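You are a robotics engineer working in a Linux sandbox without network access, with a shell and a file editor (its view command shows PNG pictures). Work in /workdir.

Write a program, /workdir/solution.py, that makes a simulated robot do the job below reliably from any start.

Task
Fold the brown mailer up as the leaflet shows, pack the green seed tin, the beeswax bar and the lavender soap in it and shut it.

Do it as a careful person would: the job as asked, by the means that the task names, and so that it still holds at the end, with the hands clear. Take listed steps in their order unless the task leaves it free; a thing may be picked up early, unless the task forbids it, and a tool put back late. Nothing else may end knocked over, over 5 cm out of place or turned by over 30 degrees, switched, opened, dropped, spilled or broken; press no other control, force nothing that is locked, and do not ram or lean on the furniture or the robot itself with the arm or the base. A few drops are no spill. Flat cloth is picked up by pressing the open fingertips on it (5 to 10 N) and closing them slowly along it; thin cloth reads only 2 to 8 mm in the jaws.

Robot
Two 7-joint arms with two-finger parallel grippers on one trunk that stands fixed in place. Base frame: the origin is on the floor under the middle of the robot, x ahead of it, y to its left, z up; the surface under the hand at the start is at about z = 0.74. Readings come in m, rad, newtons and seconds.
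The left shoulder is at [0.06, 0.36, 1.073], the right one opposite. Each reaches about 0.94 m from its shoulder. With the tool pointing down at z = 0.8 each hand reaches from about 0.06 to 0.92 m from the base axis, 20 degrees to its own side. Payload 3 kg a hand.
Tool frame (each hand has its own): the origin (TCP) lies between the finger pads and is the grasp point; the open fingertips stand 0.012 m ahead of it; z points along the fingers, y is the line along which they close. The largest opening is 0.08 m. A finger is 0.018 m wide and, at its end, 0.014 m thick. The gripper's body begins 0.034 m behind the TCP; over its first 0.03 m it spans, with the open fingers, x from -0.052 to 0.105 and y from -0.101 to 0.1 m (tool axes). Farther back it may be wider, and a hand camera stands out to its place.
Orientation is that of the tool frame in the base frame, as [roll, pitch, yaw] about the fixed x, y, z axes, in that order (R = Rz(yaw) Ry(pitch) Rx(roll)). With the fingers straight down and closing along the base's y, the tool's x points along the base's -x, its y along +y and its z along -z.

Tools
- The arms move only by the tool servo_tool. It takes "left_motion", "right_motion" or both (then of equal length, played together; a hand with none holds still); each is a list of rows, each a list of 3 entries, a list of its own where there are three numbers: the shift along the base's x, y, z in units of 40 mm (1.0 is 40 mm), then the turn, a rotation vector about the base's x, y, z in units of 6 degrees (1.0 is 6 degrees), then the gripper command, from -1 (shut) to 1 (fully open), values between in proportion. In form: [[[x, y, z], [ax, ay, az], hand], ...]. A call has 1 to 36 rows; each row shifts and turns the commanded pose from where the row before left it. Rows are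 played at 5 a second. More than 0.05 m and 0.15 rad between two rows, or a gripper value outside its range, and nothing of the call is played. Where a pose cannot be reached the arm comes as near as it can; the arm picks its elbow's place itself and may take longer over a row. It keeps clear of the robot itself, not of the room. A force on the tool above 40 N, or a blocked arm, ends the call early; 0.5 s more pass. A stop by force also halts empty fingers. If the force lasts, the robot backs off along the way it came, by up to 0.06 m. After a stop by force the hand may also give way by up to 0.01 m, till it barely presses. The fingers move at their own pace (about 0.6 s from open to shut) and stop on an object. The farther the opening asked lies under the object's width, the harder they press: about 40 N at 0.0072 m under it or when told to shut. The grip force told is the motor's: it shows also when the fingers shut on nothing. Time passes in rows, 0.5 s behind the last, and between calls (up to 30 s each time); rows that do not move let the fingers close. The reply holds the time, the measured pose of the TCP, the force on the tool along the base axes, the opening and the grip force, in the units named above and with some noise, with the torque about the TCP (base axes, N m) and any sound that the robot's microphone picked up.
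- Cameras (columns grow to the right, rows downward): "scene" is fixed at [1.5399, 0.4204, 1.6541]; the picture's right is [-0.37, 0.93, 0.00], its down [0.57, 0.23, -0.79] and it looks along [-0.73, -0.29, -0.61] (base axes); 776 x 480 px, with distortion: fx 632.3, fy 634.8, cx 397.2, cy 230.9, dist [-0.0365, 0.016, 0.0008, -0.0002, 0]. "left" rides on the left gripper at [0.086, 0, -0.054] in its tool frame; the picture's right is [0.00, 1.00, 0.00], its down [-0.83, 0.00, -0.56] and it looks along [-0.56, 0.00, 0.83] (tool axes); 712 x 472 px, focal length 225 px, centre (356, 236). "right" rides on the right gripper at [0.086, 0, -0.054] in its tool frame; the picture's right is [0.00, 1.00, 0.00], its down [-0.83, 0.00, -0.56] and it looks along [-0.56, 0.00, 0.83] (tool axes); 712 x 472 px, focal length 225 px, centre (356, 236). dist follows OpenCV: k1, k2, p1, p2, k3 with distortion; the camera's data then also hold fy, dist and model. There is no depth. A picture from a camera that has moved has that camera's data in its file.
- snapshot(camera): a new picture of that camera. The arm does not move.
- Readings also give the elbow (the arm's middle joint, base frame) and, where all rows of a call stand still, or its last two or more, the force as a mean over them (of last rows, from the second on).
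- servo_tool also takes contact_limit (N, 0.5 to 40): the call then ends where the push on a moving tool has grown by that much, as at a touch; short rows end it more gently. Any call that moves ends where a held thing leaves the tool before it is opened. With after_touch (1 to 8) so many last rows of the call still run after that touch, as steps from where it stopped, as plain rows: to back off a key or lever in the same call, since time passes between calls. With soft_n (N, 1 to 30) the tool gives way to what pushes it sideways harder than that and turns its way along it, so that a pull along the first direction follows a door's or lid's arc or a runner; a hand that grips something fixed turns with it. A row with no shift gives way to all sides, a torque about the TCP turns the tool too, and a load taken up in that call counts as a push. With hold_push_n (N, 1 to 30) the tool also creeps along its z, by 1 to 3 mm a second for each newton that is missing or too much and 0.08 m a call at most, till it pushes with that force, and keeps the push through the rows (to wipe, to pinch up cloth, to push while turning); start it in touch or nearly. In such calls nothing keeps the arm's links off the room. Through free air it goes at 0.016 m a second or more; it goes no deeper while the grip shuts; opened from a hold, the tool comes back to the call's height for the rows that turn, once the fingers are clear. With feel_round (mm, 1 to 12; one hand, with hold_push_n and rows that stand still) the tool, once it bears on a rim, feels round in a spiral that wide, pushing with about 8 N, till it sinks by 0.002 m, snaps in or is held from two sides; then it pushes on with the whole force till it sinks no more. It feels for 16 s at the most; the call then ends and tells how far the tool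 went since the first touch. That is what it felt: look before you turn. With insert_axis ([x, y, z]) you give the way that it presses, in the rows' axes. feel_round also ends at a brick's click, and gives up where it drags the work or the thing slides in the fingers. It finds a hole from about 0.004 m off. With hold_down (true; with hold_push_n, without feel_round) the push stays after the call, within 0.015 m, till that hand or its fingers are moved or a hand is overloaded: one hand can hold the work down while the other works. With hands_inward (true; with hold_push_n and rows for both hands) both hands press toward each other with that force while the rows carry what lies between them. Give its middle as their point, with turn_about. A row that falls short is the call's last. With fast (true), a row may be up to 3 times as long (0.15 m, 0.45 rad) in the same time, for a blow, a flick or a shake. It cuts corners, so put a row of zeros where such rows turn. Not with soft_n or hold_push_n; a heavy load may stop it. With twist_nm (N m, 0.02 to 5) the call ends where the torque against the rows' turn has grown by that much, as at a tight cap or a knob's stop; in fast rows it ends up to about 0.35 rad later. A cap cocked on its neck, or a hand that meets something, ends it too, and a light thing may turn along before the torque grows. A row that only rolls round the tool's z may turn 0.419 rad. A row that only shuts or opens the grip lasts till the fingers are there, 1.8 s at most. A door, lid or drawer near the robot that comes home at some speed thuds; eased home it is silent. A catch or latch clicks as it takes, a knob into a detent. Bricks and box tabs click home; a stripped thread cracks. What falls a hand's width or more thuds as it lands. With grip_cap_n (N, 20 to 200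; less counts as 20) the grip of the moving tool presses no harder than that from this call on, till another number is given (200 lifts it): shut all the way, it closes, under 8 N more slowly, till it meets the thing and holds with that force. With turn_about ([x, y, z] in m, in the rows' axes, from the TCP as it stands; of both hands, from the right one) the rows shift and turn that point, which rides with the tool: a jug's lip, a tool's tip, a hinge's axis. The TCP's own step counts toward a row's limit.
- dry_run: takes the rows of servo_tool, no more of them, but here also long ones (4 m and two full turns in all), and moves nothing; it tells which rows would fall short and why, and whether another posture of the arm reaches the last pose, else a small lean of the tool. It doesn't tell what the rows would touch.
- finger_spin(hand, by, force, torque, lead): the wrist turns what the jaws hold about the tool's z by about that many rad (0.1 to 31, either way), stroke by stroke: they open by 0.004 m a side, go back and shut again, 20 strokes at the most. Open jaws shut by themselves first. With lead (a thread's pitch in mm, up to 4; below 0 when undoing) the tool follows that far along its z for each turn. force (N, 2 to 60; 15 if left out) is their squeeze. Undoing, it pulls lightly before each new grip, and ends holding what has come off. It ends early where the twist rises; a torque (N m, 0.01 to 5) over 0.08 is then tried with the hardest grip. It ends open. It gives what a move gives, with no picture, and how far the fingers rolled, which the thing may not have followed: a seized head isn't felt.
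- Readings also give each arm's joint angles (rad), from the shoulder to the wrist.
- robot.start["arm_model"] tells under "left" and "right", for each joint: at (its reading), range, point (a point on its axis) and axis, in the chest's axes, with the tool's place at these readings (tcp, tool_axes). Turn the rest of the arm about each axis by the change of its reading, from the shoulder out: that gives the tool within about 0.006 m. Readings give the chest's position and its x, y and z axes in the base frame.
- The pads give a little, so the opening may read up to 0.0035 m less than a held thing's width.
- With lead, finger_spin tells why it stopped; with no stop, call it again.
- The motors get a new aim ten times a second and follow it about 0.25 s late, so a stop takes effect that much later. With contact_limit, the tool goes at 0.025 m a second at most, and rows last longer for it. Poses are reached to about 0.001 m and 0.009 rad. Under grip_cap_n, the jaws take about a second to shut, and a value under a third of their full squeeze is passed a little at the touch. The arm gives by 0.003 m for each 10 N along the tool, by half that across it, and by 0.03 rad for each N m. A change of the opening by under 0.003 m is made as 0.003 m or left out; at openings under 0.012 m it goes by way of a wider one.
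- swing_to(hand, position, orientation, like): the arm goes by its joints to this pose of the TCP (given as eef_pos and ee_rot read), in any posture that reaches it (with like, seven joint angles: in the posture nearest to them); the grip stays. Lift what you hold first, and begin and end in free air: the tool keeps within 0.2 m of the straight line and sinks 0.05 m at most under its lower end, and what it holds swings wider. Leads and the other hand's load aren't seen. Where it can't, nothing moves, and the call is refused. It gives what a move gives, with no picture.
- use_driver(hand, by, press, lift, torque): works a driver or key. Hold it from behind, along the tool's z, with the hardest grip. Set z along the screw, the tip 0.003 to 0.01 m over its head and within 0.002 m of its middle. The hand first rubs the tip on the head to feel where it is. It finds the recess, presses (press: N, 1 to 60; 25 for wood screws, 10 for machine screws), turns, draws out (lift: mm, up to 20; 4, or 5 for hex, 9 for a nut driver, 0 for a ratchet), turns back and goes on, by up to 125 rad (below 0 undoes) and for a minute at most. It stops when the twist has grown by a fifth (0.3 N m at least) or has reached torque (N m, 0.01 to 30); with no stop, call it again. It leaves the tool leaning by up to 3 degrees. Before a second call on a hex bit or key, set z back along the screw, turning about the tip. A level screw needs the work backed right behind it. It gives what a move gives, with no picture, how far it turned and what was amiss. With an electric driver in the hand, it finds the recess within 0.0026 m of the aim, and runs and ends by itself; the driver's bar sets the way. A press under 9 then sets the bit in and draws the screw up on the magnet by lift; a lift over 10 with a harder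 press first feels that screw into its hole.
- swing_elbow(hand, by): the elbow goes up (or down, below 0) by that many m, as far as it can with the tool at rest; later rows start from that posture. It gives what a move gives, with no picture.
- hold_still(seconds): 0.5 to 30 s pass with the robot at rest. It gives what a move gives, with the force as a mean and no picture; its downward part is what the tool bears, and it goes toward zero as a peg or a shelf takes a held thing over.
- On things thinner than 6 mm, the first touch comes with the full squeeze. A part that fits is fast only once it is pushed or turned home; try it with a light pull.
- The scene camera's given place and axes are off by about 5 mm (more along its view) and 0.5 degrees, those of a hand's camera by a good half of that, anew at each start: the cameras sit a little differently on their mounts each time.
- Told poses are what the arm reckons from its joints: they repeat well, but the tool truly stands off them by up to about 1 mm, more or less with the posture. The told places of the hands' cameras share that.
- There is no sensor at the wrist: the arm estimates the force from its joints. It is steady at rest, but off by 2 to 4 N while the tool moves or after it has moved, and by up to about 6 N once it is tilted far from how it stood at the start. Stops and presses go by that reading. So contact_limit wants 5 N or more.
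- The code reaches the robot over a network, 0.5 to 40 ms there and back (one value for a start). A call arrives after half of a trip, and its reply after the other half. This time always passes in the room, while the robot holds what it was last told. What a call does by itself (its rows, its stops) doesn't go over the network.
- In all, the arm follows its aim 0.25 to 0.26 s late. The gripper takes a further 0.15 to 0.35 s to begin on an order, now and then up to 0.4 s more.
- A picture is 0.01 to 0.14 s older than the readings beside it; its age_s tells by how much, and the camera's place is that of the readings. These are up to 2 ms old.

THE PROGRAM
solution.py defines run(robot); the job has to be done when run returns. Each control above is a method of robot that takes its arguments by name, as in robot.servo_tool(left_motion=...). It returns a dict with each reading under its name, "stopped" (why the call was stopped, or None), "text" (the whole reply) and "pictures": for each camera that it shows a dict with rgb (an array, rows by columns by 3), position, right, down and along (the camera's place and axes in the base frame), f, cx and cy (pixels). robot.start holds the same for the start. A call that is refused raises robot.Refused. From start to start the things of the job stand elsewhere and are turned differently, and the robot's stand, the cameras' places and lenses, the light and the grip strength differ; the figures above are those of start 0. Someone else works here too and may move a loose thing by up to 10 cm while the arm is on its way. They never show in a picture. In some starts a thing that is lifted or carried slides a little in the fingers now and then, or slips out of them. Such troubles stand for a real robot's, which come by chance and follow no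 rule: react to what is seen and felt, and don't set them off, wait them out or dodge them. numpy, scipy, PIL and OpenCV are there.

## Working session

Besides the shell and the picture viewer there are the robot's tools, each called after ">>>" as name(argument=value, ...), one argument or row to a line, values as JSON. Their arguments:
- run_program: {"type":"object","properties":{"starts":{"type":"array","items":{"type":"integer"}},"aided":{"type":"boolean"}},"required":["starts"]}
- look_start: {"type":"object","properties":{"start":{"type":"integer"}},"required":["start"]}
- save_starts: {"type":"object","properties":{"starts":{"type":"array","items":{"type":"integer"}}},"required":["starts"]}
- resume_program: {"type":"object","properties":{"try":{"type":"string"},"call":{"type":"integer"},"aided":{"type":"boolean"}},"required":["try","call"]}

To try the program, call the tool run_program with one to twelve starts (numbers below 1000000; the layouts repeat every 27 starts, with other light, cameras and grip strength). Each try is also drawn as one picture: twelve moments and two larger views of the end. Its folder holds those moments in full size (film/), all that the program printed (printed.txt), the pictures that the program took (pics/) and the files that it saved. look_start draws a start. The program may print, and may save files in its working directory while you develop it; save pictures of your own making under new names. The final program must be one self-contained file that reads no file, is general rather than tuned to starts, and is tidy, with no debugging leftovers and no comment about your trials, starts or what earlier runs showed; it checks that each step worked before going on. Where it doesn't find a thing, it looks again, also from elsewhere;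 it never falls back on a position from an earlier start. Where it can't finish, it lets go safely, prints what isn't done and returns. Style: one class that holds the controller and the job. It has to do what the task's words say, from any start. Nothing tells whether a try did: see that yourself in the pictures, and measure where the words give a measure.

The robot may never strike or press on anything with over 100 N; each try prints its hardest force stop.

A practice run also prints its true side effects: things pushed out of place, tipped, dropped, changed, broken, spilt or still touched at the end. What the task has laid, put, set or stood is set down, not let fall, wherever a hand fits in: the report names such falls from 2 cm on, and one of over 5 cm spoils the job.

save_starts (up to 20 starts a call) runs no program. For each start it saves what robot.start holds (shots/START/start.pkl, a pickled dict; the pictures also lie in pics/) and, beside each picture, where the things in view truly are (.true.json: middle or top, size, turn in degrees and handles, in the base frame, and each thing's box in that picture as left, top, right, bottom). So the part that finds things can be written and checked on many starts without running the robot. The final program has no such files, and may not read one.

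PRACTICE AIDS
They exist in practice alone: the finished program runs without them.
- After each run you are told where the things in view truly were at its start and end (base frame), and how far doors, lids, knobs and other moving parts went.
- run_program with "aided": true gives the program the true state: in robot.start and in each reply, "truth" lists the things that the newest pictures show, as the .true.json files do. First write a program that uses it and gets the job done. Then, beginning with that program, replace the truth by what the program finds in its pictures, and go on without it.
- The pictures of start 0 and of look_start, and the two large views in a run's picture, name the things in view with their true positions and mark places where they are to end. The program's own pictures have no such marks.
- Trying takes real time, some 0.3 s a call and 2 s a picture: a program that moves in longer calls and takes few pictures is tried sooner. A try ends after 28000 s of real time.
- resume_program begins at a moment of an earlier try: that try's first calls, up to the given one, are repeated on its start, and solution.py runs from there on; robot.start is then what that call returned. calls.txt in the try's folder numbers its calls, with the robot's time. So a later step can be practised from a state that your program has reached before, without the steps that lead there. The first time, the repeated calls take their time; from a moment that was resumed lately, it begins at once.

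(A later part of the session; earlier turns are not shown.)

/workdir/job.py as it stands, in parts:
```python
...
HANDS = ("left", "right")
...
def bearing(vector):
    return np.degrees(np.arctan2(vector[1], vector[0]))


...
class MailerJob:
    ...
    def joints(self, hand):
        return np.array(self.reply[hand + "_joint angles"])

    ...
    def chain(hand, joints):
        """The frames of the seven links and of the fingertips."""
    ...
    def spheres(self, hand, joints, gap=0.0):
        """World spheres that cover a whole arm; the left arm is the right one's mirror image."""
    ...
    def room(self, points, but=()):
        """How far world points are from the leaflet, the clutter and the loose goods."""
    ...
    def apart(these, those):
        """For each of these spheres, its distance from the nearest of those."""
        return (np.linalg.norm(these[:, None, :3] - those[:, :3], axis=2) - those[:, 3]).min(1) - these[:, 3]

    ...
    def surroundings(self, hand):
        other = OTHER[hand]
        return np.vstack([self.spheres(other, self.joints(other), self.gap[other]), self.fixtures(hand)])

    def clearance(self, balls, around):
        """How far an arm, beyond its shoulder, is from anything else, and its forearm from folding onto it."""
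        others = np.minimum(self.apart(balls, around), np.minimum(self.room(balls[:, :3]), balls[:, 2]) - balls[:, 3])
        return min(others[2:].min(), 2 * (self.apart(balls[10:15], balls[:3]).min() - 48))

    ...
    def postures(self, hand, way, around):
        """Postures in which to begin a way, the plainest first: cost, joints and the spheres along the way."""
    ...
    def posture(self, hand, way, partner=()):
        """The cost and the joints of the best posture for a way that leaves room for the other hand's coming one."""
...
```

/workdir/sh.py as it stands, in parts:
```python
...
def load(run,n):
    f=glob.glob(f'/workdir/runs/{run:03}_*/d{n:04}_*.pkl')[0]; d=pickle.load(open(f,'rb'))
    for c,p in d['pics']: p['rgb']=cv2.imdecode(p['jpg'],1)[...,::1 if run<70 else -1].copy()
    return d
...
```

```bash
cd /workdir && sed -n 330,640p src/f_fold.py; cat src/g_main.py
```

```text
        self.let_go("right", 40)
        self.expect({"front": 38, "back": 46})
        self.review("front", "back")

    def fold_walls(self):
        """Bend the back wall and then the front wall so far over that they spring back to upright."""
        def back(angle, radius=47, lean=42):
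            return self.on_wall(1, angle, radius, lean)

        def front(angle, radius=47, lean=42):
            return self.on_wall(-1, angle, radius, lean)

        leaning = down(-90, -22)
        holder = np.array([-10.0, -22, 14]), leaning
        outside = front(27, 70, 20)
        self.settle({"right": [(np.array([-10, -22, 3]), down(-90)), outside, front(90, 47, 26), front(150, 47, 35)],
                     "left": [back(8, 215), back(160, 47, 26)]}, BLANK, 0)
        under = [back(8, 215), back(10, 150), back(15, 110), back(25, 75)]
        self.pin("right", -10, -22, down(-90), 12, holder, outside, front(90, 47, 26), front(150),
                 partner=[under[0], back(90), back(150)])
        self.press("right", 19, self.world(holder)[1])
        self.come("left", raised(under[0], 160), *under, back(90))
        self.work("left", *under)
        self.work("left", back(40, 55), *map(back, (55, 70, 85, 100, 115, 130, 138, 144, 150)), step=6)
        self.wait(2)
        self.lift_off(14)
        self.work("right", (np.array([-10, -55, 70]), leaning), (np.array([0, -105, 75]), leaning), outside, step=12)
        self.work("left", back(148, 47, 34), back(152, 47, 30), back(156, 47, 28), back(160, 47, 26), step=3, sweep=2.5)
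        self.wait(8)
        # Leaning late keeps the edges of the gripper, which push the lid aside, off the crease of the tuck flap.
        rising = (36, 54, 20), (48, 50, 20), (60, 47, 20), (75, 47, 21), (90, 47, 26), (105, 47, 34), (120,)
        self.work("right", *[front(*values) for values in rising], step=5, sweep=3)
        self.move([self.world(back(*values)) for values in ((152, 47, 32), (144, 47, 38), (136,))],
                  [self.world(front(*values)) for values in ((128,), (136,), (143, 47, 40))], step=5, sweep=3)
        self.work("right", front(149, 47, 37), front(153, 47, 35), step=5, sweep=3)
        self.wait(12)
        ease = ((130,), (110,), (90,), (70, 50, 34), (45, 65, 25))
        self.move([self.world(back(*values)) for values in ease], [self.world(front(*values)) for values in ease], step=10)
        self.move([self.world(back(30, 110, 35)), self.world(back(40, 200, 25))], [self.world(front(60, 110, 15))])
        self.expect({"front": 86, "back": 85, "lid": -17})
        self.expect({(ear, side): -11 for ear in ("front ear", "back ear") for side in (1, -1)})
        self.review("front", "back", "lid")

    # ------------------------------------------------------------------ ears and side walls

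    def fold_ears(self, side):
        """Hold the front wall with one hand and bend both ears of a side in with the other."""
        hand = "right" if side > 0 else "left"

        def back(angle, radius, height, swivel, lean_y, lean_x, wall):
            return self.on_ear(side, 1, wall, angle, radius, height, down(-90 + side * swivel, lean_y, side * lean_x))

        def front(angle, radius, height, lean_y, lean_x):
            return self.on_ear(side, -1, 87, angle, radius, height, down(-90, lean_y, side * lean_x))

        def beside(x, y, z, axes=down(-90 + side * 20, -2, 25 * side)):
            return np.array([side * x, y, z]), axes, 0

        behind = [beside(175, 30, 100), beside(160, 60, 30), beside(158, 81, 16), beside(135, 81, 15)]
        backs = [back(*values) for values in (
            (15, 43, 14, 20, 0, 25, 85), (30, 41, 14, 15, 2, 25, 88), (45, 40, 14, 5, 0, 25, 88), (60, 39, 14, 0, -8, 25, 88),
            (75, 38, 15, 0, -13, 23, 88), (90, 36, 16, 0, -14, 20, 88), (120, 33, 18, 0, -14, 10, 83),
            (140, 31, 21, 0, -14, 5, 76), (155, 31, 23, 0, -12, 2, 70), (165, 31, 25, 0, -10, 0, 66))]
        fronts = [front(*values) for values in (
            (-28, 38, 24, -3, 18), (0, 36, 24, -3, 18), (30, 35, 24, -3, 20), (60, 34, 24, -3, 22), (90, 34, 24, -3, 22),
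            (120, 33, 24, 0, 16), (140, 33, 26, 0, 12), (155, 33, 28, 2, 10), (165, 33, 29, 3, 8))]
        poses = self.roll_poses(side)
        poses[hand] += [behind[2], backs[-1], fronts[0]]
        self.settle(poses, FLAPS, -90)
        way = behind + backs[::3] + fronts[::4]
        self.take_hold(OTHER[hand], partial(self.front_hold, OTHER[hand]), partner=way)
        self.come(hand, *way)
        self.look()
        if self.angle(("back ear", side)) < 80:
            self.work(hand, *behind[1:], step=12)
            self.work(hand, *backs, step=7)
            self.wait(10)
            away = beside(120, 8, 25, down(-90, -14, 20 * side)), beside(135, -20, 75, fronts[0][1])
            self.work(hand, *backs[7:4:-1], *away, step=9)
            self.expect({("back ear", side): 97, "back": 69})
        if self.angle(("front ear", side)) < 80:
            self.work(hand, raised(fronts[0], 50), fronts[0], step=15)
            self.work(hand, *fronts[1:], step=7)
            self.wait(10)
            self.work(hand, *fronts[6:3:-1], beside(120, -22, 30, fronts[4][1]), beside(135, -30, 100, fronts[4][1]), step=9)
            self.expect({("front ear", side): 98})
        self.let_go(OTHER[hand])
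        self.review(("back ear", side), ("front ear", side), "back")

    def right_back_wall(self, hand):
        """Bending the ears has pushed the back wall out: pull it upright again by one of them."""
        side = -SIDE[hand]
        crease = np.array([0, 51.5, 1.5])

        def on_ear(wall):
            spin = turn(x=wall - 69)
            return crease + spin @ (side * 86, -9.5, 40.5), spin @ down(-90, 8)

        wall = self.angle("back")
        self.come(hand, (*raised(on_ear(wall), 55), 28), on_ear(wall), on_ear(97))
        self.work(hand, on_ear(wall), step=10)
        self.grip(hand, 0, 20)
        self.work(hand, *map(on_ear, np.linspace(wall, 97, 4)), step=4, sweep=4)
        self.wait(8)
        self.grip(hand, 24)
        self.shift(hand, back=45, step=12)
        self.expect({"back": 85, ("back ear", side): 91})

    def roll_poses(self, side):
        hand = "right" if side > 0 else "left"
        return {hand: [self.on_flap(side, 0, 0, 56.4, 25, 10, 10, -22, out=15), self.astride(side, 96, 10, 20)],
                OTHER[hand]: [self.front_hold(OTHER[hand])]}

    def roll_side(self, side):
        """Stand a side flap up, roll it over the ears and press its tab into the slot in the floor."""
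        hand = "right" if side > 0 else "left"
        holder, clicks = OTHER[hand], self.clicks
        self.settle(self.roll_poses(side), FLAPS, -90)
        self.take_hold(holder, partial(self.front_hold, holder), partner=self.roll_poses(side)[hand])
        if self.angle("back") < 82:
            self.right_back_wall(hand)

        def flap(*values, **named):
            return self.on_flap(side, *values, **named)

        under = flap(0, 0, 56.4, 25, 10, 10, -22, out=15)
        if self.angle(("outer", side)) < 25:
            self.come(hand, raised(under, 70), under, flap(60, 40, 44, 18), self.astride(side, 96, 10, 20))
            self.look()
            hold = self.local(self.aim[holder][0]), turn(z=-self.yaw) @ self.aim[holder][1]
            self.move(**{hand: [self.world(under)], holder: [self.world(self.tilted(side, 10, hold))]}, step=12, sweep=2)
            lift = ((0, 0, 10, 10), (10, 2, 11, 7), (20, 8, 11, 3), (30, 15, 11, 0), (42, 24, 11, 0))
            self.move(**{hand: [self.world(flap(outer, bend, 56.4, 25, deeper, tilt, -22)) for outer, bend, deeper, tilt in lift],
                         holder: [self.world(self.tilted(side, values[3], hold)) for values in lift]}, step=6, sweep=1.2)
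            over = ((52, 33, 22, -18), (62, 42, 18, -12), (75, 52, 12, -6), (88, 65, 6, 0), (92, 80, 3, 0))
            self.work(hand, *[flap(outer, bend, 44, lean, y=y) for outer, bend, lean, y in over], step=8)
            self.wait(5)
            self.work(hand, flap(75, 62, 44, 10), flap(60, 52, 44, 12), flap(45, 45, 44, 12), flap(45, 45, 44, 12, out=25), step=12)
            self.work(hand, flap(45, 45, 44, 12, out=25, gap=54), step=12)
            self.grip(hand, 54)
            bends = (50, 50), (62, 55), (78, 65), (88, 78)
            self.work(hand, *[flap(outer, bend, 46, 12, gap=54) for outer, bend in bends], step=8)
            self.work(hand, self.astride(side, 103, 50, 54, 12), step=4)
        else:
            # A flap that was rolled before leans outward and curls: the outer finger stands it up, the inner one stays over it.
            outside, *gather = (self.astride(side, x, 44, 54, lean) for x, lean in ((205, 45), (150, 45), (98, 45), (97, 30)))
            self.come(hand, (*raised(outside, 60), 54), outside, *gather, self.astride(side, 96, 10, 20))
            self.work(hand, outside, step=12)
            self.work(hand, *gather, step=5, sweep=3)
        self.work(hand, self.astride(side, 96.5, 48, 54, 12), step=4, sweep=3)
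        for x, z, gap, lean in ((96.5, 38, 52, 6), (96.5, 30, 42, 0), (96.5, 24, 32, 0), (96, 21, 22, 0), (96, 21, 15, 0)):
            self.insist(hand, self.astride(side, x, z, gap, lean), step=4)
            self.grip(hand, gap)
        # The palm bears on the wall while the jaws shut, so that the tab cannot skip over its slot.
        self.insist(hand, self.astride(side, 95.5, 21, 10), step=4)
        for z in (12, 7):
            self.insist(hand, self.astride(side, 95.5, z, 10), step=2)
            for force in (20, 28, 36):
                self.grip(hand, 0, force)
            self.insist(hand, self.astride(side, 95.5, 5, 10), step=1.5)
            self.grip(hand, 24)
            if self.clicks > clicks:
                break
        upright = down(-90)
        self.work(hand, (np.array([side * 90, 0, 30]), upright), (np.array([side * 88, 0, 85]), upright), step=10)
        self.grip(hand, 0)
        square = {(part, side): 90 for part in ("outer", "top", "inner", "front ear", "back ear")}
        self.expect({**square, "front": 89, "back": 89})
        self.let_go(holder)
        self.work(hand, (np.array([side * 88, 0, 68]), upright), step=10)
        for z in (53, 49.5, 46.5):
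            self.work(hand, (np.array([side * 88, 0, z]), upright), step=1.5)
            if self.clicks > clicks:
                self.locked.update(square)
                break
        self.work(hand, (np.array([side * 88, 0, 62]), upright), (np.array([side * 88, 0, 100]), upright), step=12)
        self.review(("outer", side))

    def insist(self, hand, pose, **options):
        """Go to a pose about the mailer, also where the card slides in the jaws on the way."""
        for _ in range(4):
            if not self.work(hand, pose, **options):
                return

    # ------------------------------------------------------------------ the lid

    def fold_wing(self, side):
        """Hold the far side wall and bend a wing round until it springs back to just inside square."""
        hand = "right" if side > 0 else "left"
        lid = self.angle("lid")

        def wing(*values, **named):
            return self.on_wing(side, *values, **named)

        start = min(-25, self.angle(("wing", side)) - 25)
        behind = [wing(start, 48, 38, lid, 0, out=45), wing(start, 48, 38, lid, 0)]
        # A flat wing draws the lid forward at first; one that has been bent before only pushes it back.
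        drawn = (4, 10, 12, 12, 2, -5, -9, -11) if self.angle(("wing", side)) < 45 else (0, 0, 0, 0, -6, -12, -17, -20)
        way = [wing(angle, height, radius, lid + by, swivel) for by, (angle, height, radius, swivel) in zip(drawn, (
            (10, 48, 38, 0), (30, 45, 37, -5), (55, 40, 35, -20), (90, 34, 33, -45),
            (120, 30, 32, -62), (140, 30, 32, -72), (150, 30, 32, -78), (155, 30, 32, -79)))]
        self.settle({hand: [behind[0], way[3], way[-1]], OTHER[hand]: [self.side_hold(OTHER[hand])]}, BOX, -90)
        self.take_hold(OTHER[hand], partial(self.side_hold, OTHER[hand]), partner=behind + way[1::2])
        self.come(hand, (np.array([side * 200, -20, 140]), behind[0][1], 0), *behind, *way[1::2])
        self.look()
        self.work(hand, behind[0])
        self.work(hand, behind[1], *way, step=8)
        self.wait(10)
        clear = wing(75, 34, 38, lid + 2, -45)
        self.work(hand, way[5], way[4], wing(90, 34, 33, lid + 2, -45), clear, step=10)
        self.work(hand, (clear[0] + (side * 60, -60, 30), clear[1]))
        self.expect({("wing", side): 96})
        self.let_go(OTHER[hand], 32)
        self.review(("wing", side), "lid")

    def fold_tuck(self):
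        """Take the tuck flap by its faces and turn it forward."""
        way = [self.round_tuck(*values) for values in ((-28, 25), (-30, 50), (-30, 75), (-30, 90), (-30, 100))]
        poses = [self.round_tuck(-17, 0), *way[::2]]
        self.settle({"left": poses, "right": [self.side_hold("right")]}, BOX, -90)
        self.take_hold("right", partial(self.side_hold, "right"), partner=poses)
        self.take_hold("left", lambda: self.round_tuck(self.angle("lid"), self.angle("tuck")), *way[::2])
        self.work("left", *way, step=8, sweep=4.5)
        self.wait(8)
        self.work("left", self.round_tuck(-28, 80), self.round_tuck(-26, 60), step=8, sweep=4.5)
        self.let_go("left")
        self.expect({"tuck": 53})
        self.let_go("right", 32)
        self.review("tuck", "lid")

    def shut(self):
        """Bring the lid down with one hand, steady it with the other while the flap is tucked in, and press it home."""
        def stop(z, y=64.5):
            return np.array([0, y, z]), down(90, 2), 0

        def on_top(z):
            return np.array([0, -37, z]), down(-90, -25), 0

        self.settle({"right": [self.on_tuck(-17, 53, 30, 0, 50), self.on_tuck(69, 111, 24, 30, deeper=-22), on_top(60)],
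                     "left": [stop(11), stop(130, 100)]}, BOX, 0)
        lid, tuck = self.angle("lid"), self.angle("tuck")
        stages = (4, 70, 34, 0), (20, 76, 34, 0), (35, 78, 34, 0), (45, 78, 34, 10)
        farther = [values for values in stages if values[0] > lid + 12]
        sweep = [self.on_tuck(*values) for values in ((lid, tuck, 34, 0), (lid + 8, tuck + 9, 34, 0), *farther, (50, 78, 32, 15))]
        self.come("right", raised(self.on_tuck(lid, tuck, 30, 0, 15), 40), *sweep[::2], self.on_tuck(52, 118, 30, 30), on_top(60),
                  partner=[stop(130, 120), stop(11)])
        self.work("right", self.on_tuck(lid, tuck, 30, 0, 15))
        self.work("right", *sweep, step=8)
        self.expect({"lid": 52, "tuck": 62})
        self.come("left", stop(130, 120), stop(11))
        self.look("lid", "tuck")
        self.work("left", stop(90, 78), step=20)
        self.work("left", stop(44, 78), stop(44), stop(34), step=5)
        afresh = ((48, 50, 26, 10, 6), (48, 50, 34, 5, 6), (50, 62, 34, 5), (50, 78, 32, 15))
        self.work("right", *[self.on_tuck(*values) for values in afresh], step=5)
        lag = 0.0
        for values, z in (((52, 95, 30, 25), 34), ((52, 110, 30, 30), 34), ((52, 118, 30, 30), 34), ((52, 118, 30, 30), 34),
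                          ((57, 117, 28, 30), 29.5), ((62, 115, 26, 30), 25), ((66, 113, 25, 30), 21.5), ((69, 111, 24, 30), 19)):
            self.move([self.world(stop(z))], [self.world(self.on_tuck(*values, deeper=lag))], step=4)
            give = {hand: self.local(self.pose(hand)[0]) - self.local(self.aim[hand][0]) for hand in HANDS}
            lag = give["left"][1] - give["right"][1]
            if lag > 14:
                raise RuntimeError("the tuck flap does not give")
        toward = turn(z=self.yaw)[:, 1]
        self.shift("right", -18 * toward, step=4)
        self.shift("right", -22 * toward + 40 * UP, step=10)
        self.work("left", stop(11), step=3)
        self.work("right", on_top(110))
        self.work("right", on_top(85), step=8)
        self.work("right", on_top(60), step=2.5)
        self.work("left", stop(11, 72), stop(100, 85), step=20)
        self.wait(5)
        self.work("right", on_top(75), step=3)
        self.work("right", on_top(120))
        self.expect({"lid": 91, "tuck": 92})
        self.review("lid", "tuck")

    # ------------------------------------------------------------------ the job

    def steps(self):
        """The job in the leaflet's order: what each step is, how it is done, how to tell that it is, and the creases it works."""
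        def laid_out():
            return abs(wrap(self.yaw - self.work_place[1])) < 9 and np.linalg.norm(self.centre - self.work_place[0]) < 25

        def within(low, high, *creases):
            return lambda: all(low < self.angle(crease) < high for crease in creases)

        called = {1: "right", -1: "left"}
        yield "finding the things", self.survey, lambda: self.siding is not None, ()
        yield "making room", self.clear_table, lambda: not self.in_the_way(), ()
        yield "laying the blank out", self.lay_out, laid_out, ()
        yield "raising the front wall", self.fold_front, within(68, 100, "front"), ("front",)
        yield "creasing the back wall", self.crease_back, within(28, 100, "back"), ("front", "back")
        yield "standing both walls up", self.fold_walls, within(79, 100, "front", "back"), ("front", "back", "lid")
        for side in (1, -1):
            ears = ("back ear", side), ("front ear", side)
            yield f"folding the {called[side]} ears in", partial(self.fold_ears, side), within(84, 125, *ears), ("back", *ears)
        for side in (-1, 1):
            flap = ("outer", side), ("top", side), ("inner", side)
            locked = partial(self.locked.issuperset, flap)
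            yield f"locking the {called[side]} wall", partial(self.roll_side, side), locked, ("back", *flap)
        for side in (1, -1):
            wing = "wing", side
            yield f"folding the {called[side]} wing", partial(self.fold_wing, side), within(86, 115, wing), ("lid", wing)
        yield "folding the tuck flap", self.fold_tuck, within(35, 90, "tuck"), ("lid", "tuck")
        for name in PLACES:
            yield "packing the " + name, partial(self.pack, name), lambda name=name: name not in self.goods, ()
        yield "shutting the lid", self.shut, lambda: self.angle("lid") > 86 and self.angle("tuck") > 72, ("lid", "tuck")

    def survey(self):
        """Find the blank, the leaflet and the goods, and calibrate the cameras on the blank."""
        self.move(*[[raised(self.aim[hand], max(0, 330 - self.aim[hand][0][2]))] for hand in HANDS], step=40)
        views = self.snap("scene", *HANDS)
        for apart in (0, 260, 380):
            if apart:
                views += self.look_from(480, 0, apart, 135)
            if self.find_blank(views):
                break
        else:
            raise RuntimeError("the blank is not to be seen")
        x, y, _ = self.world((PIVOT, np.eye(3)))[0]
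        views += self.look_from(max(x - 190, 380), y, 190, 135) + self.look_from(min(x + 50, 660), y, 190, 45)
        self.calibrate(views)
        covered = self.map_table(views)
        self.goods = {name: self.seek_good(name, views) for name in GOODS}
        self.map_clutter(covered)
        self.plan_work()

    def recover(self, creases):
        """After a mishap, put down what is held, get both hands clear, the one that came last first, and look afresh."""
        if self.reply["stopped"]:
            self.aim = {hand: self.pose(hand) for hand in HANDS}
        self.pressing = None
        self.move(*[[self.pose(hand)] for hand in HANDS], step=4)
        self.wait(1)
        low = sorted((hand for hand in HANDS if self.aim[hand][0][2] < 200), key=lambda hand: hand != self.latest)
        for hand in low:
                if self.held and self.opening(hand) > 25 and self.gap[hand] == 0:
                    self.set_down(hand)
                else:
                    self.let_go(hand, max(self.gap[hand], self.opening(hand) + 16 * (self.opening(hand) > 1)), 80)
        if self.siding is None:
            return
        for hand in low:
            self.rise(hand, 130)
        self.review(*creases)
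        if self.held:
            self.goods[self.held], self.held = self.seek_good(self.held, self.snap("scene", *HANDS)), None

    @staticmethod
    def tried(name, action):
        try:
            action()
        except Exception as trouble:
            print(f"{name}: {trouble}")
            return False
        return True

    def attempt(self, name, work, done, creases):
        """Do a step until it is seen to be done; whatever goes wrong, get clear before the next try."""
        for _ in range(8):
            if not any(self.tried(name, action) for action in [work] + [partial(self.recover, creases)] * 4):
                return False
            if done():
                return True
        return False

    def run(self):
        steps = list(self.steps())
        for index, step in enumerate(steps):
            if not self.attempt(*step):
                print("Not done: " + ", ".join(name for name, *_ in steps[index:]))
                return
        print("The mailer is folded, packed and shut.")


def run(robot):
    MailerJob(robot).run()
```

```bash
cd /workdir && cat t10.py rp.py dev_tail.py; ls runs/098_start140 runs/098_start211 | head -60; grep -E "TROUBLE|STAND_OFF" runs/098_start211/log.txt runs/098_start140/log.txt | cut -c1-260
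```

```text
import os; os.environ['OMP_NUM_THREADS']='1'
import pickle,sys,time
from job import *
np.set_printoptions(precision=0,suppress=True,linewidth=200)
rng=np.random.default_rng(int(sys.argv[1]))
class J(MailerJob):
    def __init__(s): pass
    def carry(s,place,yaw): s.state[:3]=*place[:2],yaw
    def review(s): pass
for st in range(200,212):
    for k in range(4):
        keep,T,n=pickle.load(open(f"runs/093_start{st}/step14.pkl","rb")); j=J(); vars(j).update(keep)
        name="beeswax bar"; a0=j.awkward(name)
        while True:
            p=np.array([rng.uniform(-190,190),rng.uniform(-150,60 if k<3 else 170),0]); y=rng.uniform(0,180)
            j.goods[name]=(j.centre+turn(z=j.yaw)@p,y)
            box=np.array([(x,yy,0) for x in np.linspace(-96,96,30) for yy in np.linspace(-54,54,20)])@turn(z=j.yaw).T+j.centre
            if j.room(box).min()>0 and j.at(j.support,j.goods[name][0])>15 and j.awkward(name)>25: break
        a1=j.awkward(name); was=j.state[:3].copy(); axes=down(-90,-5); t=time.time()
        j.stand_off(name,{h:[(np.array([-33,-4.,100]),axes),(np.array([-33,1,17.]),axes)] for h in HANDS})
        a2=j.awkward(name)
        if a2>22 or np.abs(j.state[:3]-was).max()>130 or k==0: print(st,f"{a0:.0f}",p[:2],f"{y:.0f} awk {a1:.0f}->{a2:.0f}",was,j.state[:3]-was,f"sup {j.at(j.support,j.centre):.0f} {time.time()-t:.1f}s")
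"""replay helpers: at('071_start4', n) -> job with the state of dump n, views"""
import pickle, glob, sys, types, time, os
os.environ.setdefault('OMP_NUM_THREADS','1'); os.environ.setdefault('OPENBLAS_NUM_THREADS','1')
from job import *
import job
np.set_printoptions(precision=1, suppress=True, linewidth=200)
SH = dict(zip(CREASES, "fw bw lid tk rfe rbe ro rt ri rw lfe lbe lo lt li lw".split()))
def fmt(e, lim=3.5): return f"{e[0]:5.1f} {e[1]:5.1f} {e[2]:5.1f} " + " ".join(f"{SH[k]}={v:.0f}" for k, v in zip(CREASES, e[3:]) if abs(v) > lim)
def dumps(run, kind): return sorted(int(f.split('/d')[-1][:4]) for f in glob.glob(f'/workdir/runs/{run}/d*_{kind}.pkl'))
_steps = {}
def at(run, n, kind='*', cls=MailerJob, robot=None):
    d = f'/workdir/runs/{run}'
    if run not in _steps: _steps[run] = ([pickle.load(open(f, 'rb')) for f in sorted(glob.glob(d + '/step*.pkl'))], pickle.load(open(f'/workdir/shots/{int(run.split("start")[1]) % 27}/start.pkl', 'rb')))
    steps, st = _steps[run]
    j = cls(robot(st) if robot else types.SimpleNamespace(start=st, Refused=KeyError))
    import copy
    vars(j).update(copy.deepcopy(([s for s in steps if s[2] <= n] or steps)[-1][0]))
    u = j.dump = pickle.load(open(sorted(glob.glob(f'{d}/d{n:04}_{kind}.pkl'))[0], 'rb')); j.reply = u['reply']
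    for k in ('state', 'goods', 'locked', 'certainty', 'held', 'mounts', 'wood'): setattr(j, k, u[k])
    j.aim = {h: j.pose(h) for h in HANDS}; j.gap = {h: j.opening(h) for h in HANDS}
    for c, p in u['pics']: p['rgb'] = cv2.imdecode(p['jpg'], 1)[..., ::-1]
    j.pics = u['pics'][-3:]; j.views = [j.view(c, p) for c, p in j.pics]
    return j
def crop(j, v, rgb, states, size=400, pts=None):
    keep = j.state.copy(); P = []
    for st, col in states:
        j.state = st.copy(); p, _, b = j.rims(); P.append((j.project(v, p[j.in_sight(v, b)]), col))
    j.state = keep
    al = np.vstack([p for p, _ in P] + ([pts] if pts is not None else [])).clip(0, np.array(rgb.shape[1::-1]) - 1); lo, hi = al.min(0) - 20, al.max(0) + 20; c, h = (lo + hi) / 2, (hi - lo).max() / 2; k = size / 2 / h
    im = cv2.warpAffine(np.ascontiguousarray(rgb[..., ::-1]), np.array([[k, 0, size / 2 - k * c[0]], [0, k, size / 2 - k * c[1]]]), (size, size), flags=cv2.INTER_CUBIC)
    for p, col in P:
        for q in (p - c) * k + size / 2: cv2.circle(im, tuple(np.int32(q.clip(-999, 999))), 1, col, -1)
    return im


# ======================================================================= development harness
import builtins, pickle, time, os, traceback, glob
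np.set_printoptions(precision=1, suppress=True, linewidth=220)
NAMES = {"front": "front wall", "back": "back wall", "lid": "lid", "tuck": "tuck flap"}
for _s, _w in ((1, "right"), (-1, "left")):
    for _k, _n in (("front ear", "front ear"), ("back ear", "back ear"), ("outer", "outer wall"), ("top", "wall top"), ("inner", "inner wall"), ("wing", "lid wing")):
        NAMES[_k, _s] = f"{_w} {_n}"
SHORT = {k: "".join(w[0] for w in n.split()) if n != "lid" else n for k, n in NAMES.items()}
def log(*a):
    with open("log.txt", "a") as f: builtins.print(*a, file=f)
def where():
    f = sys._getframe(); o = []
    while f:
        if f.f_code.co_name in vars(MailerJob) and f.f_code.co_name not in ("move", "go", "work", "come", "attempt", "run", "shift", "snap", "track"): o.append(f"{f.f_code.co_name}:{f.f_lineno}")
        f = f.f_back
    return "<".join(o[:3])
class Proxy:
    def __init__(s, robot):
        s.r = robot; s.start = robot.start; s.Refused = robot.Refused; s.n = 0; s.T = {}; s.job = None; s.take(robot.start); s.pics = []
    def take(s, o):
        for t in o.get("truth") or []: s.T[t["name"]] = t
    def __getattr__(s, name):
        def call(**kw):
            try: o = getattr(s.r, name)(**kw)
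            except s.Refused as e:
                s.n += 1; log(s.n, "REFUSED", name, str(e)[:200], where()); raise
            s.n += 1; s.take(o); j = s.job
            if name == "snapshot": s.pics.append((kw["camera"], o["pictures"][kw["camera"]])); return o
            old, j.reply = j.reply, o
            hands = [h for h in HANDS if h + "_motion" in kw or kw.get("hand") == h or name == "servo_tool" and j.pressing == h and o["stopped"]] or HANDS
            txt = " | ".join(f"{h[0]} {j.local(j.pose(h)[0])} e{j.local(j.pose(h)[0]) - j.local(j.aim[h][0]) if name != 'swing_to' else ''} F{np.array(o[h + '_wrist_force']) @ turn(z=j.yaw)} g{j.opening(h):.1f}" for h in hands)
            j.reply = old
            extra = [l for l in o["text"].split("\n") if "heard" in l or "out of reach" in l]
            if "roll_side" in where() and len(hands) == 1 and j.pose(hands[0])[0][2] < 64:
                o_, t_, i_ = (s.T.get(f"brown mailer {hands[0]} {n}", {"now": 0})["now"] for n in ("outer wall", "wall top", "inner wall"))
                if i_ > 55: extra.append(f"[o{o_} t{t_} i{i_} x{93.3 + 58 * cos(o_) + 6.9 * cos(o_ + t_) + 59.4 * cos(o_ + t_ + i_):.2f} z{1.5 + 58 * sin(o_) + 6.9 * sin(o_ + t_) + 56.4 * sin(o_ + t_ + i_):.2f}]")
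            log(f"  {s.n} {o['clock']:.0f}s {where()} {txt} {s.brief()}", *extra, "STOP " + o["stopped"][:110] if o["stopped"] else "")
            return o
        return call
    last = {}
    def brief(s, full=False):
        if "brown mailer" not in s.T: return ""
        m = s.T["brown mailer"]; now = {SHORT[k]: s.T["brown mailer " + n]["now"] for k, n in NAMES.items() if "brown mailer " + n in s.T}
        now.update(x=m["centre"][0] * 1000, y=m["centre"][1] * 1000, yaw=m["yaw"], tilt=m["tilt"])
        for k, t in s.T.items():
            if k in GOODS or k == "mailer leaflet": now.update({k.split()[-1] + "X": t["centre"][0] * 1000, k.split()[-1] + "Y": t["centre"][1] * 1000})
        ch = {k: v for k, v in now.items() if abs(v - s.last.get(k, 0)) > 1.4 or full and abs(v) > 1.4}; s.last = {**s.last, **ch}
        return " ".join(f"{k}={v:.0f}" for k, v in ch.items())
class Dev(MailerJob):
    def true_state(s):
        T = s.robot.T; st = s.state.copy()
        if "brown mailer" in T:
            m = T["brown mailer"]; st[:3] = *np.array(m["centre"][:2]) * 1000, s.yaw + wrap(m["yaw"] - s.yaw)
            piv = [(T["brown mailer " + NAMES[k]]["pivot"], PANELS[k][1]) for k in ("front", "back", ("outer", 1), ("outer", -1)) if "brown mailer " + NAMES[k] in T]
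            if len(piv) == 4 and m["tilt"] < 2:
                W, L = (np.array([p[i][:2] for p in piv], float) for i in (0, 1)); W *= 1000
                st[:2] = (W.mean(0) * 4 + st[:2]) / 5; W -= W.mean(0)
                st[2] += 0.6 * wrap(np.degrees(np.arctan2((L[:, 0] * W[:, 1] - L[:, 1] * W[:, 0]).sum(), (L * W).sum())) - st[2])
        for i, k in enumerate(CREASES):
            if "brown mailer " + NAMES[k] in T: st[3 + i] = T["brown mailer " + NAMES[k]]["now"]
        return st
    def dump(s, kind, **more):
        r = s.robot; pics, r.pics = r.pics, []
        keep = {k: v for k, v in s.reply.items() if k.startswith(("left", "right"))}
        for _, p in pics: p["jpg"] = cv2.imencode(".jpg", p["rgb"][..., ::-1], [1, 98, cv2.IMWRITE_JPEG_SAMPLING_FACTOR, cv2.IMWRITE_JPEG_SAMPLING_FACTOR_444])[1]
        pickle.dump(dict(kind=kind, where=where(), pics=[(c, {k: v for k, v in p.items() if k != "rgb"}) for c, p in pics], reply=keep, state=s.state.copy(),
                         true=s.true_state(), T=dict(r.T), goods=dict(s.goods), locked=set(s.locked), certainty=s.certainty, held=s.held, mounts=dict(s.mounts), wood=dict(s.wood), **more), open(f"d{r.n + s.base:04}_{kind}.pkl", "wb"))
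    def true_good(s, name):
        t = s.robot.T[name]; return np.array([t["centre"][0] * 1000, t["centre"][1] * 1000, t['foot_top_z'][0] * 1000 - TABLE]), t["yaw"]
    def view(s, camera, picture):
        v = super().view(camera, picture)
        if s.siding is None: s.surveyed.append((camera, picture, {k: v for k, v in s.reply.items() if k.startswith(("left", "right"))}))
        return v
    def calibrate(s, views):
        pickle.dump(dict(views=s.surveyed, state=s.state.copy(), true=s.true_state(), T=dict(s.robot.T)), open("survey.pkl", "wb")); s.robot.pics = []
        super().calibrate(views); log("  CALIB", *s.mounts.values(), "err", (s.state - s.true_state())[:3], "scores", np.array([s.agreement([v], 0.8)[0] for v in views]))
    def good_err(s, name, seen):
        return f"ERR {seen[0] - s.true_good(name)[0]} {wrap(2 * (seen[1] - s.true_good(name)[1])) / 2:.0f} t{s.robot.T[name]['tilt']}" if name in s.robot.T else ""
    def seek_good(s, name, views):
        seen = super().seek_good(name, views); log(f"  {s.robot.n} SEEK {name} {seen[0]} {seen[1]:.0f} {s.good_err(name, seen)}")
        if s.siding is not None: s.dump("seek", name=name)
        return seen
    def plan_work(s):
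        super().plan_work(); l = s.robot.T.get("mailer leaflet"); log("  PLAN", s.work_place, "from", s.state[:3], "leaflet", s.leaflet, *(("err", (s.leaflet[0] - np.array(l["centre"]) * 1000) @ turn(z=s.leaflet[1]) + (0, 96.5, 0)) if l and s.leaflet else ()))
    def track(s, views, creases, swing=40):
        if swing != 40: log("TROUBLE wide search", [round(f[0]) for f in s.fits]); return super().track(views, creases, swing)
        s.dump("look", creases=creases); was = s.state.copy(); true = s.true_state(); t = time.time()
        s.fits = []
        try: super().track(views, creases)
        finally:
            if "track" in TRUTH: s.state = true
            log(f"  {s.robot.n} LOOK {where()} {time.time() - t:.0f}s", [round(f[0]) for f in s.fits], f"moved {(s.state - was)[:3]}", " ".join(f"{SHORT[k]}={s.angle(k):.0f}" for k in creases if abs(s.angle(k)) > 3),
                *(("ERR", (s.state - true)[:3], " ".join(f"{SHORT[k]}={e:.0f}" for k, e in zip(CREASES, (s.state - true)[3:]) if abs(e) > 3.5)) if s.robot.T else ()))
    def agreement(s, views, scale, *a):
        v = super().agreement(views, scale, *a)
        if scale == 0.8 and hasattr(s, "fits"): s.fits.append((v[0], s.state.copy()))
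        return v
    def look_at_good(s, name, hand):
        was = dict(s.goods)
        try: d = super().look_at_good(name, hand)
        finally: s.dump("good", name=name, hand=hand, was=was)
        log(f"  {s.robot.n} GOOD {name} {s.goods[name][0]} {s.goods[name][1]:.0f} moved {d:.1f} {s.good_err(name, s.goods[name])}"); return d
    tripped = ()
    def grip(s, hand, gap, force=200):
        super().grip(hand, gap, force)
        stage = (15, 42, 22, 15, 32)[(int(abs(s.robot.start["left_eef_pos"][0]) * 1e4) + 2 * (hand == "left")) % 5]
        if "trip" in TRUTH and "roll_side" in where() and "let_go" not in where() and hand not in s.tripped and gap == stage:
            s.tripped += (hand,); raise RuntimeError(f"tripped at gap {gap}")
    def put_in(s, name):
        if "beside" in TRUTH and name not in s.tripped:
            s.tripped += (name,); rng = np.random.default_rng(int(abs(s.robot.start["left_eef_pos"][0]) * 1e4) + len(name))
            k = (len(s.tripped) + int(abs(s.robot.start["left_eef_pos"][0]) * 1e4)) % 3
            p, cam = [((rng.uniform(-70, 70), -92, 28), -90 + rng.uniform(-10, 10)), ((rng.uniform(-90, 90), rng.uniform(-115, -100), 28), -90 + rng.choice([-55, 55])),
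                      ((-142 if s.at(s.support, s.centre + turn(z=s.yaw) @ (-142, -35, 0)) > 40 else 142, -35, 28), -90)][k]
            low = np.array(p, float), down(cam, -5)
            hand, _ = s.pick(name, (5,), [s.world(low)]); s.rise(hand, 70); s.come(hand, raised(low, 80), low); s.work(hand, low, step=10)
            s.grip(hand, GOODS[name][0][1] + 7); s.rise(hand, 120); raise RuntimeError(f"laid beside {np.array(p)} {cam:.0f}")
        super().put_in(name)
    def stand_off(s, name, poses):
        a = s.awkward(name); was = s.state[:3].copy(); super().stand_off(name, poses)
        log(f"STAND_OFF {name} awkward {a:.0f}->{s.awkward(name):.0f} from {was} by {s.state[:3] - was}")
    def travel(s, hand, *way, **kw):
        try: super().travel(hand, *way, **kw)
        except RuntimeError as e:
            if "no free way" in str(e): pickle.dump(({k: v for k, v in vars(s).items() if k not in ("robot", "reply", "surveyed")}, {k: v for k, v in s.reply.items() if k != "pictures"}, hand, way, kw), open(f"noway{s.robot.n}.pkl", "wb"))
            raise
    def recover(s, creases):
        try: super().recover(creases)
        except Exception as e: log("TROUBLE in recover", repr(e)[:200], "<".join(f"{f.name}:{f.lineno}" for f in traceback.extract_tb(e.__traceback__)[:0:-1])); raise
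    def attempt(s, name, work, done, creases):
        s.index += 1
        if s.index < s.first: return True
        if s.index > LAST: return False
        keep = {k: v for k, v in vars(s).items() if k not in ("robot", "reply", "surveyed", "first", "base")}
        pickle.dump((keep, s.robot.T, s.robot.n + s.base), open(f"step{s.index:02}.pkl", "wb"))
        t = time.time(); log(f"== step {s.index} {name} at call {s.robot.n + s.base}")
        tries = [0]
        def logged():
            tries[0] += 1
            if tries[0] > TRIES: raise SystemExit
            try: work()
            except Exception as e: log("TROUBLE", repr(e)[:200], "<".join(f"{f.name}:{f.lineno}" for f in traceback.extract_tb(e.__traceback__)[:0:-1])); raise
            finally: log(f"-- {name}: {s.robot.brief(True)} est {s.state}")
        try: ok = super().attempt(name, logged, done, creases)
        except SystemExit: ok = False
        log(f"== {'ok' if ok else 'FAILED'} {name} tries {tries[0]} real {time.time() - t:.0f}s"); return ok
import sys
def run(robot):
    p = Proxy(robot); j = Dev(p); p.job = j; j.surveyed = []; j.index = -1; j.first = 0; j.base = 0
    if RESUME:
        keep, T, j.base = pickle.load(open(f"/workdir/runs/{RESUME[0]}/step{RESUME[1]:02}.pkl", "rb")); vars(j).update(keep); p.T = {**T, **p.T}
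        j.first, j.index = RESUME[1], -1; j.pressing = None; j.aim = {h: j.pose(h) for h in HANDS}; j.gap = {h: j.opening(h) for h in HANDS}; j.state = j.true_state()
        if len(RESUME) > 2:
            j.first = RESUME[2]; j.stowed = set(GOODS)
            square = {(part, side): 90 for part in ("outer", "top", "inner", "front ear", "back ear") for side in (1, -1)}
            j.locked.update(square); j.expect({("wing", 1): 96, ("wing", -1): 96}); p.T = {}; p.take(robot.start); j.snap("scene", *HANDS); j.state = j.true_state(); j.expect(square)
            j.goods = {n: j.true_good(n) for n in list(PLACES)[j.first - 13:]}
            pickle.dump(({k: v for k, v in vars(j).items() if k not in ("robot", "reply", "surveyed")}, {k: v for k, v in j.reply.items() if k != "pictures"}, p.T), open("resumed.pkl", "wb"))
        j.look()
    try: j.run()
    except Exception: log(traceback.format_exc()); raise
runs/098_start140:
calls.txt
d0016_good.pkl
d0018_good.pkl
d0020_good.pkl
d0027_good.pkl
d0030_good.pkl
d0032_good.pkl
d0034_good.pkl
d0041_good.pkl
d0045_good.pkl
d0047_good.pkl
d0049_good.pkl
d0056_good.pkl
d0059_good.pkl
d0061_good.pkl
d0063_good.pkl
d0070_good.pkl
d0075_look.pkl
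d0080_look.pkl
d0086_look.pkl
d0090_look.pkl
d0099_look.pkl
d0106_look.pkl
d0110_look.pkl
d0117_look.pkl
d0125_look.pkl
d0131_look.pkl
d0135_look.pkl
d0142_look.pkl
d0153_look.pkl
d0157_look.pkl
d0166_look.pkl
d0177_look.pkl
d0181_look.pkl
d0189_look.pkl
d0209_look.pkl
d0213_look.pkl
d0237_look.pkl
d0243_look.pkl
d0256_look.pkl
d0261_look.pkl
d0268_look.pkl
d0284_look.pkl
d0289_look.pkl
d0298_look.pkl
d0314_look.pkl
d0319_look.pkl
d0335_look.pkl
d0375_look.pkl
d0380_look.pkl
d0387_look.pkl
d0427_look.pkl
d0433_look.pkl
d0440_look.pkl
d0455_look.pkl
d0460_look.pkl
d0469_look.pkl
d0482_look.pkl
d0487_look.pkl
runs/098_start211/log.txt:TROUBLE RuntimeError('laid beside [142 -35  28] -90') put_in:2031<pack:1163
runs/098_start211/log.txt:STAND_OFF green seed tin awkward 50->2 from [611.4  75.7 -87.6] by [142.6 -36.    0.2]
runs/098_start211/log.txt:TROUBLE RuntimeError('laid beside [ 26.4 -92.   28. ] -87') put_in:2031<pack:1163
runs/098_start211/log.txt:STAND_OFF beeswax bar awkward 2->2 from [754.3  40.1 -87.3] by [ 83.5 -69.2  -9.5]
runs/098_start211/log.txt:TROUBLE ValueError('a pose is out of reach') move:412<go:435<work:439<put_in:1192<put_in:2032<pack:1163
runs/098_start211/log.txt:TROUBLE RuntimeError('stopped (left hand): the held thing left the tool; the commanded pose is now the measured one') travel:532<travel:2037<come:549<put_in:2030<pack:1163
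runs/098_start211/log.txt:STAND_OFF lavender soap awkward 2->2 from [838.8 -29.3 -97.4] by [0. 0. 0.]
runs/098_start211/log.txt:TROUBLE ValueError('a pose is out of reach') move:412<go:435<work:439<put_in:1192<put_in:2032<pack:1163
runs/098_start211/log.txt:TROUBLE RuntimeError('the fingers came down on the card') take_hold:1294<carry:1346<settle:1317<shut:1772
runs/098_start211/log.txt:TROUBLE RuntimeError('the fingers came down on the card') take_hold:1294<carry:1346<settle:1317<shut:1772
runs/098_start211/log.txt:TROUBLE RuntimeError('the fingers came down on the card') take_hold:1294<carry:1346<settle:1317<shut:1772
runs/098_start211/log.txt:TROUBLE RuntimeError('the fingers came down on the card') take_hold:1294<carry:1346<settle:1317<shut:1772
runs/098_start211/log.txt:TROUBLE RuntimeError('the fingers came down on the card') take_hold:1294<carry:1346<settle:1317<shut:1772
runs/098_start211/log.txt:TROUBLE RuntimeError('the fingers came down on the card') take_hold:1294<carry:1346<settle:1317<shut:1772
runs/098_start211/log.txt:TROUBLE RuntimeError('the fingers came down on the card') take_hold:1294<carry:1346<settle:1317<shut:1772
runs/098_start211/log.txt:TROUBLE RuntimeError('the fingers came down on the card') take_hold:1294<carry:1346<settle:1317<shut:1772
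runs/098_start140/log.txt:TROUBLE RuntimeError('laid beside [142 -35  28] -90') put_in:2031<pack:1163
runs/098_start140/log.txt:STAND_OFF green seed tin awkward 56->2 from [610.7  67.2 -91.7] by [-0.1 72.   0.1]
runs/098_start140/log.txt:TROUBLE RuntimeError('laid beside [ 42.9 -92.   28. ] -87') put_in:2031<pack:1163
runs/098_start140/log.txt:STAND_OFF beeswax bar awkward 2->2 from [610.8 139.1 -91.6] by [ 83.1 -71.9   0.4]
runs/098_start140/log.txt:TROUBLE RuntimeError('laid beside [  55.7 -106.7   28. ] -35') put_in:2031<pack:1163
runs/098_start140/log.txt:TROUBLE RuntimeError('no free way for the left hand') travel:541<travel:2037<travel:545<travel:2037<come:549<take_hold:1290<carry:1346<stand_off:1175<stand_off:2034<put_in:1187<put_in:2032<pack:1163
runs/098_start140/log.txt:TROUBLE RuntimeError('no free way for the left hand') travel:541<travel:2037<travel:545<travel:2037<come:549<take_hold:1290<carry:1346<stand_off:1175<stand_off:2034<put_in:1187<put_in:2032<pack:1163
runs/098_start140/log.txt:TROUBLE RuntimeError('no free way for the left hand') travel:541<travel:2037<travel:545<travel:2037<come:549<take_hold:1290<carry:1346<stand_off:1175<stand_off:2034<put_in:1187<put_in:2032<pack:1163
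runs/098_start140/log.txt:TROUBLE RuntimeError('no free way for the left hand') travel:541<travel:2037<travel:545<travel:2037<come:549<take_hold:1290<carry:1346<stand_off:1175<stand_off:2034<put_in:1187<put_in:2032<pack:1163
runs/098_start140/log.txt:TROUBLE RuntimeError('no free way for the left hand') travel:541<travel:2037<travel:545<travel:2037<come:549<take_hold:1290<carry:1346<stand_off:1175<stand_off:2034<put_in:1187<put_in:2032<pack:1163
runs/098_start140/log.txt:TROUBLE RuntimeError('no free way for the left hand') travel:541<travel:2037<travel:545<travel:2037<come:549<take_hold:1290<carry:1346<stand_off:1175<stand_off:2034<put_in:1187<put_in:2032<pack:1163
runs/098_start140/log.txt:TROUBLE RuntimeError('no free way for the left hand') travel:541<travel:2037<travel:545<travel:2037<come:549<take_hold:1290<carry:1346<stand_off:1175<stand_off:2034<put_in:1187<put_in:2032<pack:1163
```

```bash
cd /workdir && cat > /tmp/n1.py <<'E'
import os; os.environ['OMP_NUM_THREADS']='1'
import pickle,glob,time
from job import *
np.set_printoptions(precision=1,suppress=True,linewidth=200)
class J(MailerJob):
    def __init__(s): pass
fs=sorted(glob.glob('runs/098_start140/noway*.pkl'))
print(fs)
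keep,reply,hand,way,kw=pickle.load(open(fs[0],'rb'))
j=J(); vars(j).update(keep); j.reply=reply
print(j.state, j.goods, j.leaflet, {h:j.aim[h][0] for h in HANDS})
print([ (w[0], bearing(w[1][:,0])) for w in way])
print('joints',j.joints(hand))
around=j.surroundings(hand)
for c,q,sh in j.postures(hand,way,around): print(round(c),q, j.clearance(j.spheres(hand,q,36),around))
cost,goal=j.posture(hand,way)
print('now',j.clearance(j.spheres(hand,j.joints(hand),j.gap[hand]),around))
balls=j.spheres(hand,goal,j.gap[hand])
print(j.apart(balls,around)); print(j.room(balls[:,:3])-balls[:,3])
for q in np.linspace(j.joints(hand),goal,14): print(j.chain(hand,q)[7,:3,3], j.clearance(j.spheres(hand,q,j.gap[hand]),around))
E
PYTHONPATH=.:$PYTHONPATH python3 /tmp/n1.py
```

```text
['runs/098_start140/noway692.pkl', 'runs/098_start140/noway700.pkl', 'runs/098_start140/noway708.pkl', 'runs/098_start140/noway716.pkl', 'runs/098_start140/noway724.pkl', 'runs/098_start140/noway732.pkl', 'runs/098_start140/noway740.pkl']
[693.7  67.1 -91.1  91.4  89.4 -18.4  52.6  90.   90.   90.   90.   90.   92.4  90.   90.   90.   90.   90.   90.8] {'lavender soap': (array([585.6,  14.8,   0. ]), np.float64(52.83611617899714))} (array([ 516., -270.,    0.]), -180) {'left': array([519.7, 268.1, 315.1]), 'right': array([ 420.2, -479.2,  400.3])}
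[(array([643.9,  61.3, 103.3]), np.float64(88.43019473825113)), (array([643.3,  72.1,  35. ]), np.float64(88.43019473825113)), (array([643.3,  72.1,  42. ]), np.float64(88.43019473825113)), (array([655.3,  60.1,  42. ]), np.float64(88.43019473825113)), (array([667.3,  48.1,  42. ]), np.float64(88.43019473825113)), (array([679.3,  36.1,  42. ]), np.float64(88.43019473825113)), (array([691.3,  24.1,  42. ]), np.float64(88.43019473825113)), (array([703.3,  12.1,  42. ]), np.float64(88.43019473825113)), (array([715.3,   0.1,  42. ]), np.float64(88.43019473825113))]
joints [ 0.1 -0.2 -0.   2.4  0.4  1.  -1.3]
16 [ 0.6  0.7 -0.1  1.6 -0.3  1.  -0.9] -3.268756187944369
25 [ 0.2  0.7  0.4  1.6 -0.6  1.1 -0.7] -3.2575996120856523
46 [ 1.   0.8 -0.6  1.6  0.1  1.  -1.1] -3.345647449508178
35 [-0.   0.9  0.7  1.6 -0.8  1.3 -0.6] -3.3670126074904125
11576 [ 0.5  1.2  0.8  0.6  2.  -0.6  2.1] 69.7199593465855
11273 [ 0.5  1.3  0.4  0.4  2.4 -0.6  2. ] 28.165635258377286
112 [ 1.3  1.  -1.   1.6  0.6  1.1 -1.4] -3.365945219842285
19685 [ 0.   1.7  2.3  2.4  2.9  2.8 -0.7] 104.60884492975737
24 [ 0.3  0.7  0.3  1.6 -0.5  1.1 -0.8] -3.3664174729438443
36 [-0.1  0.9  0.8  1.6 -0.9  1.3 -0.6] -3.362466108200124
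28 [ 0.6  0.7 -0.1  1.6 -0.2  1.  -0.9] -3.3602092539985335
46 [-0.3  1.1  1.2  1.5 -1.2  1.5 -0.5] -3.333161437730489
now 224.4537082818506
[103.  153.9 206.2 264.  307.1 302.  305.2 387.4 394.  347.9 389.7 344.3 298.3 253.  190.9 159.8 140.2 110.9 136.2  96.7 122.1  87.2  99.2  70.2  76.4  50.2  49.7  31.7  23.1  11.9  -3.3  41.5  51.5
  63.   40.9  50.9  62.3  78.2  87.7  69.8  54.6  65.1  63.9  85.5 114.1 142.5]
[608.5 606.7 609.5 617.5 554.7 548.9 545.4 508.3 463.2 419.1 422.5 378.9 337.  297.3 244.3 260.6 270.2 130.4 160.4 129.2 159.7 128.9 159.  130.5 160.2 136.4 165.1 146.3 173.6 159.6 185.1  91.5 100.
 109.6  94.5 103.3 113.4 192.4 195.3 123.3 126.2 142.  184.7 223.4 262.2 296.2]
[520.3 267.4 315.3] 224.4537082818506
[534.8 256.  306. ] 225.74450253361465
[549.  243.8 295.3] 225.09685817427635
[562.7 230.6 283.4] 199.5667206839226
[575.7 216.5 270.1] 173.29327327593637
[588.  201.7 255.7] 146.44188554578437
[599.4 186.  240. ] 119.27674854215141
[609.7 169.6 223.2] 91.71896232655969
[618.8 152.6 205.4] 64.65195339823622
[626.7 135.1 186.6] 40.16061903686098
[633.2 117.1 166.9] 18.978595112278434
[638.3  98.7 146.4] 3.5189909936672663
[641.8  80.1 125.2] -0.7503563591553615
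[643.8  61.3 103.3] -3.268756187944369
```

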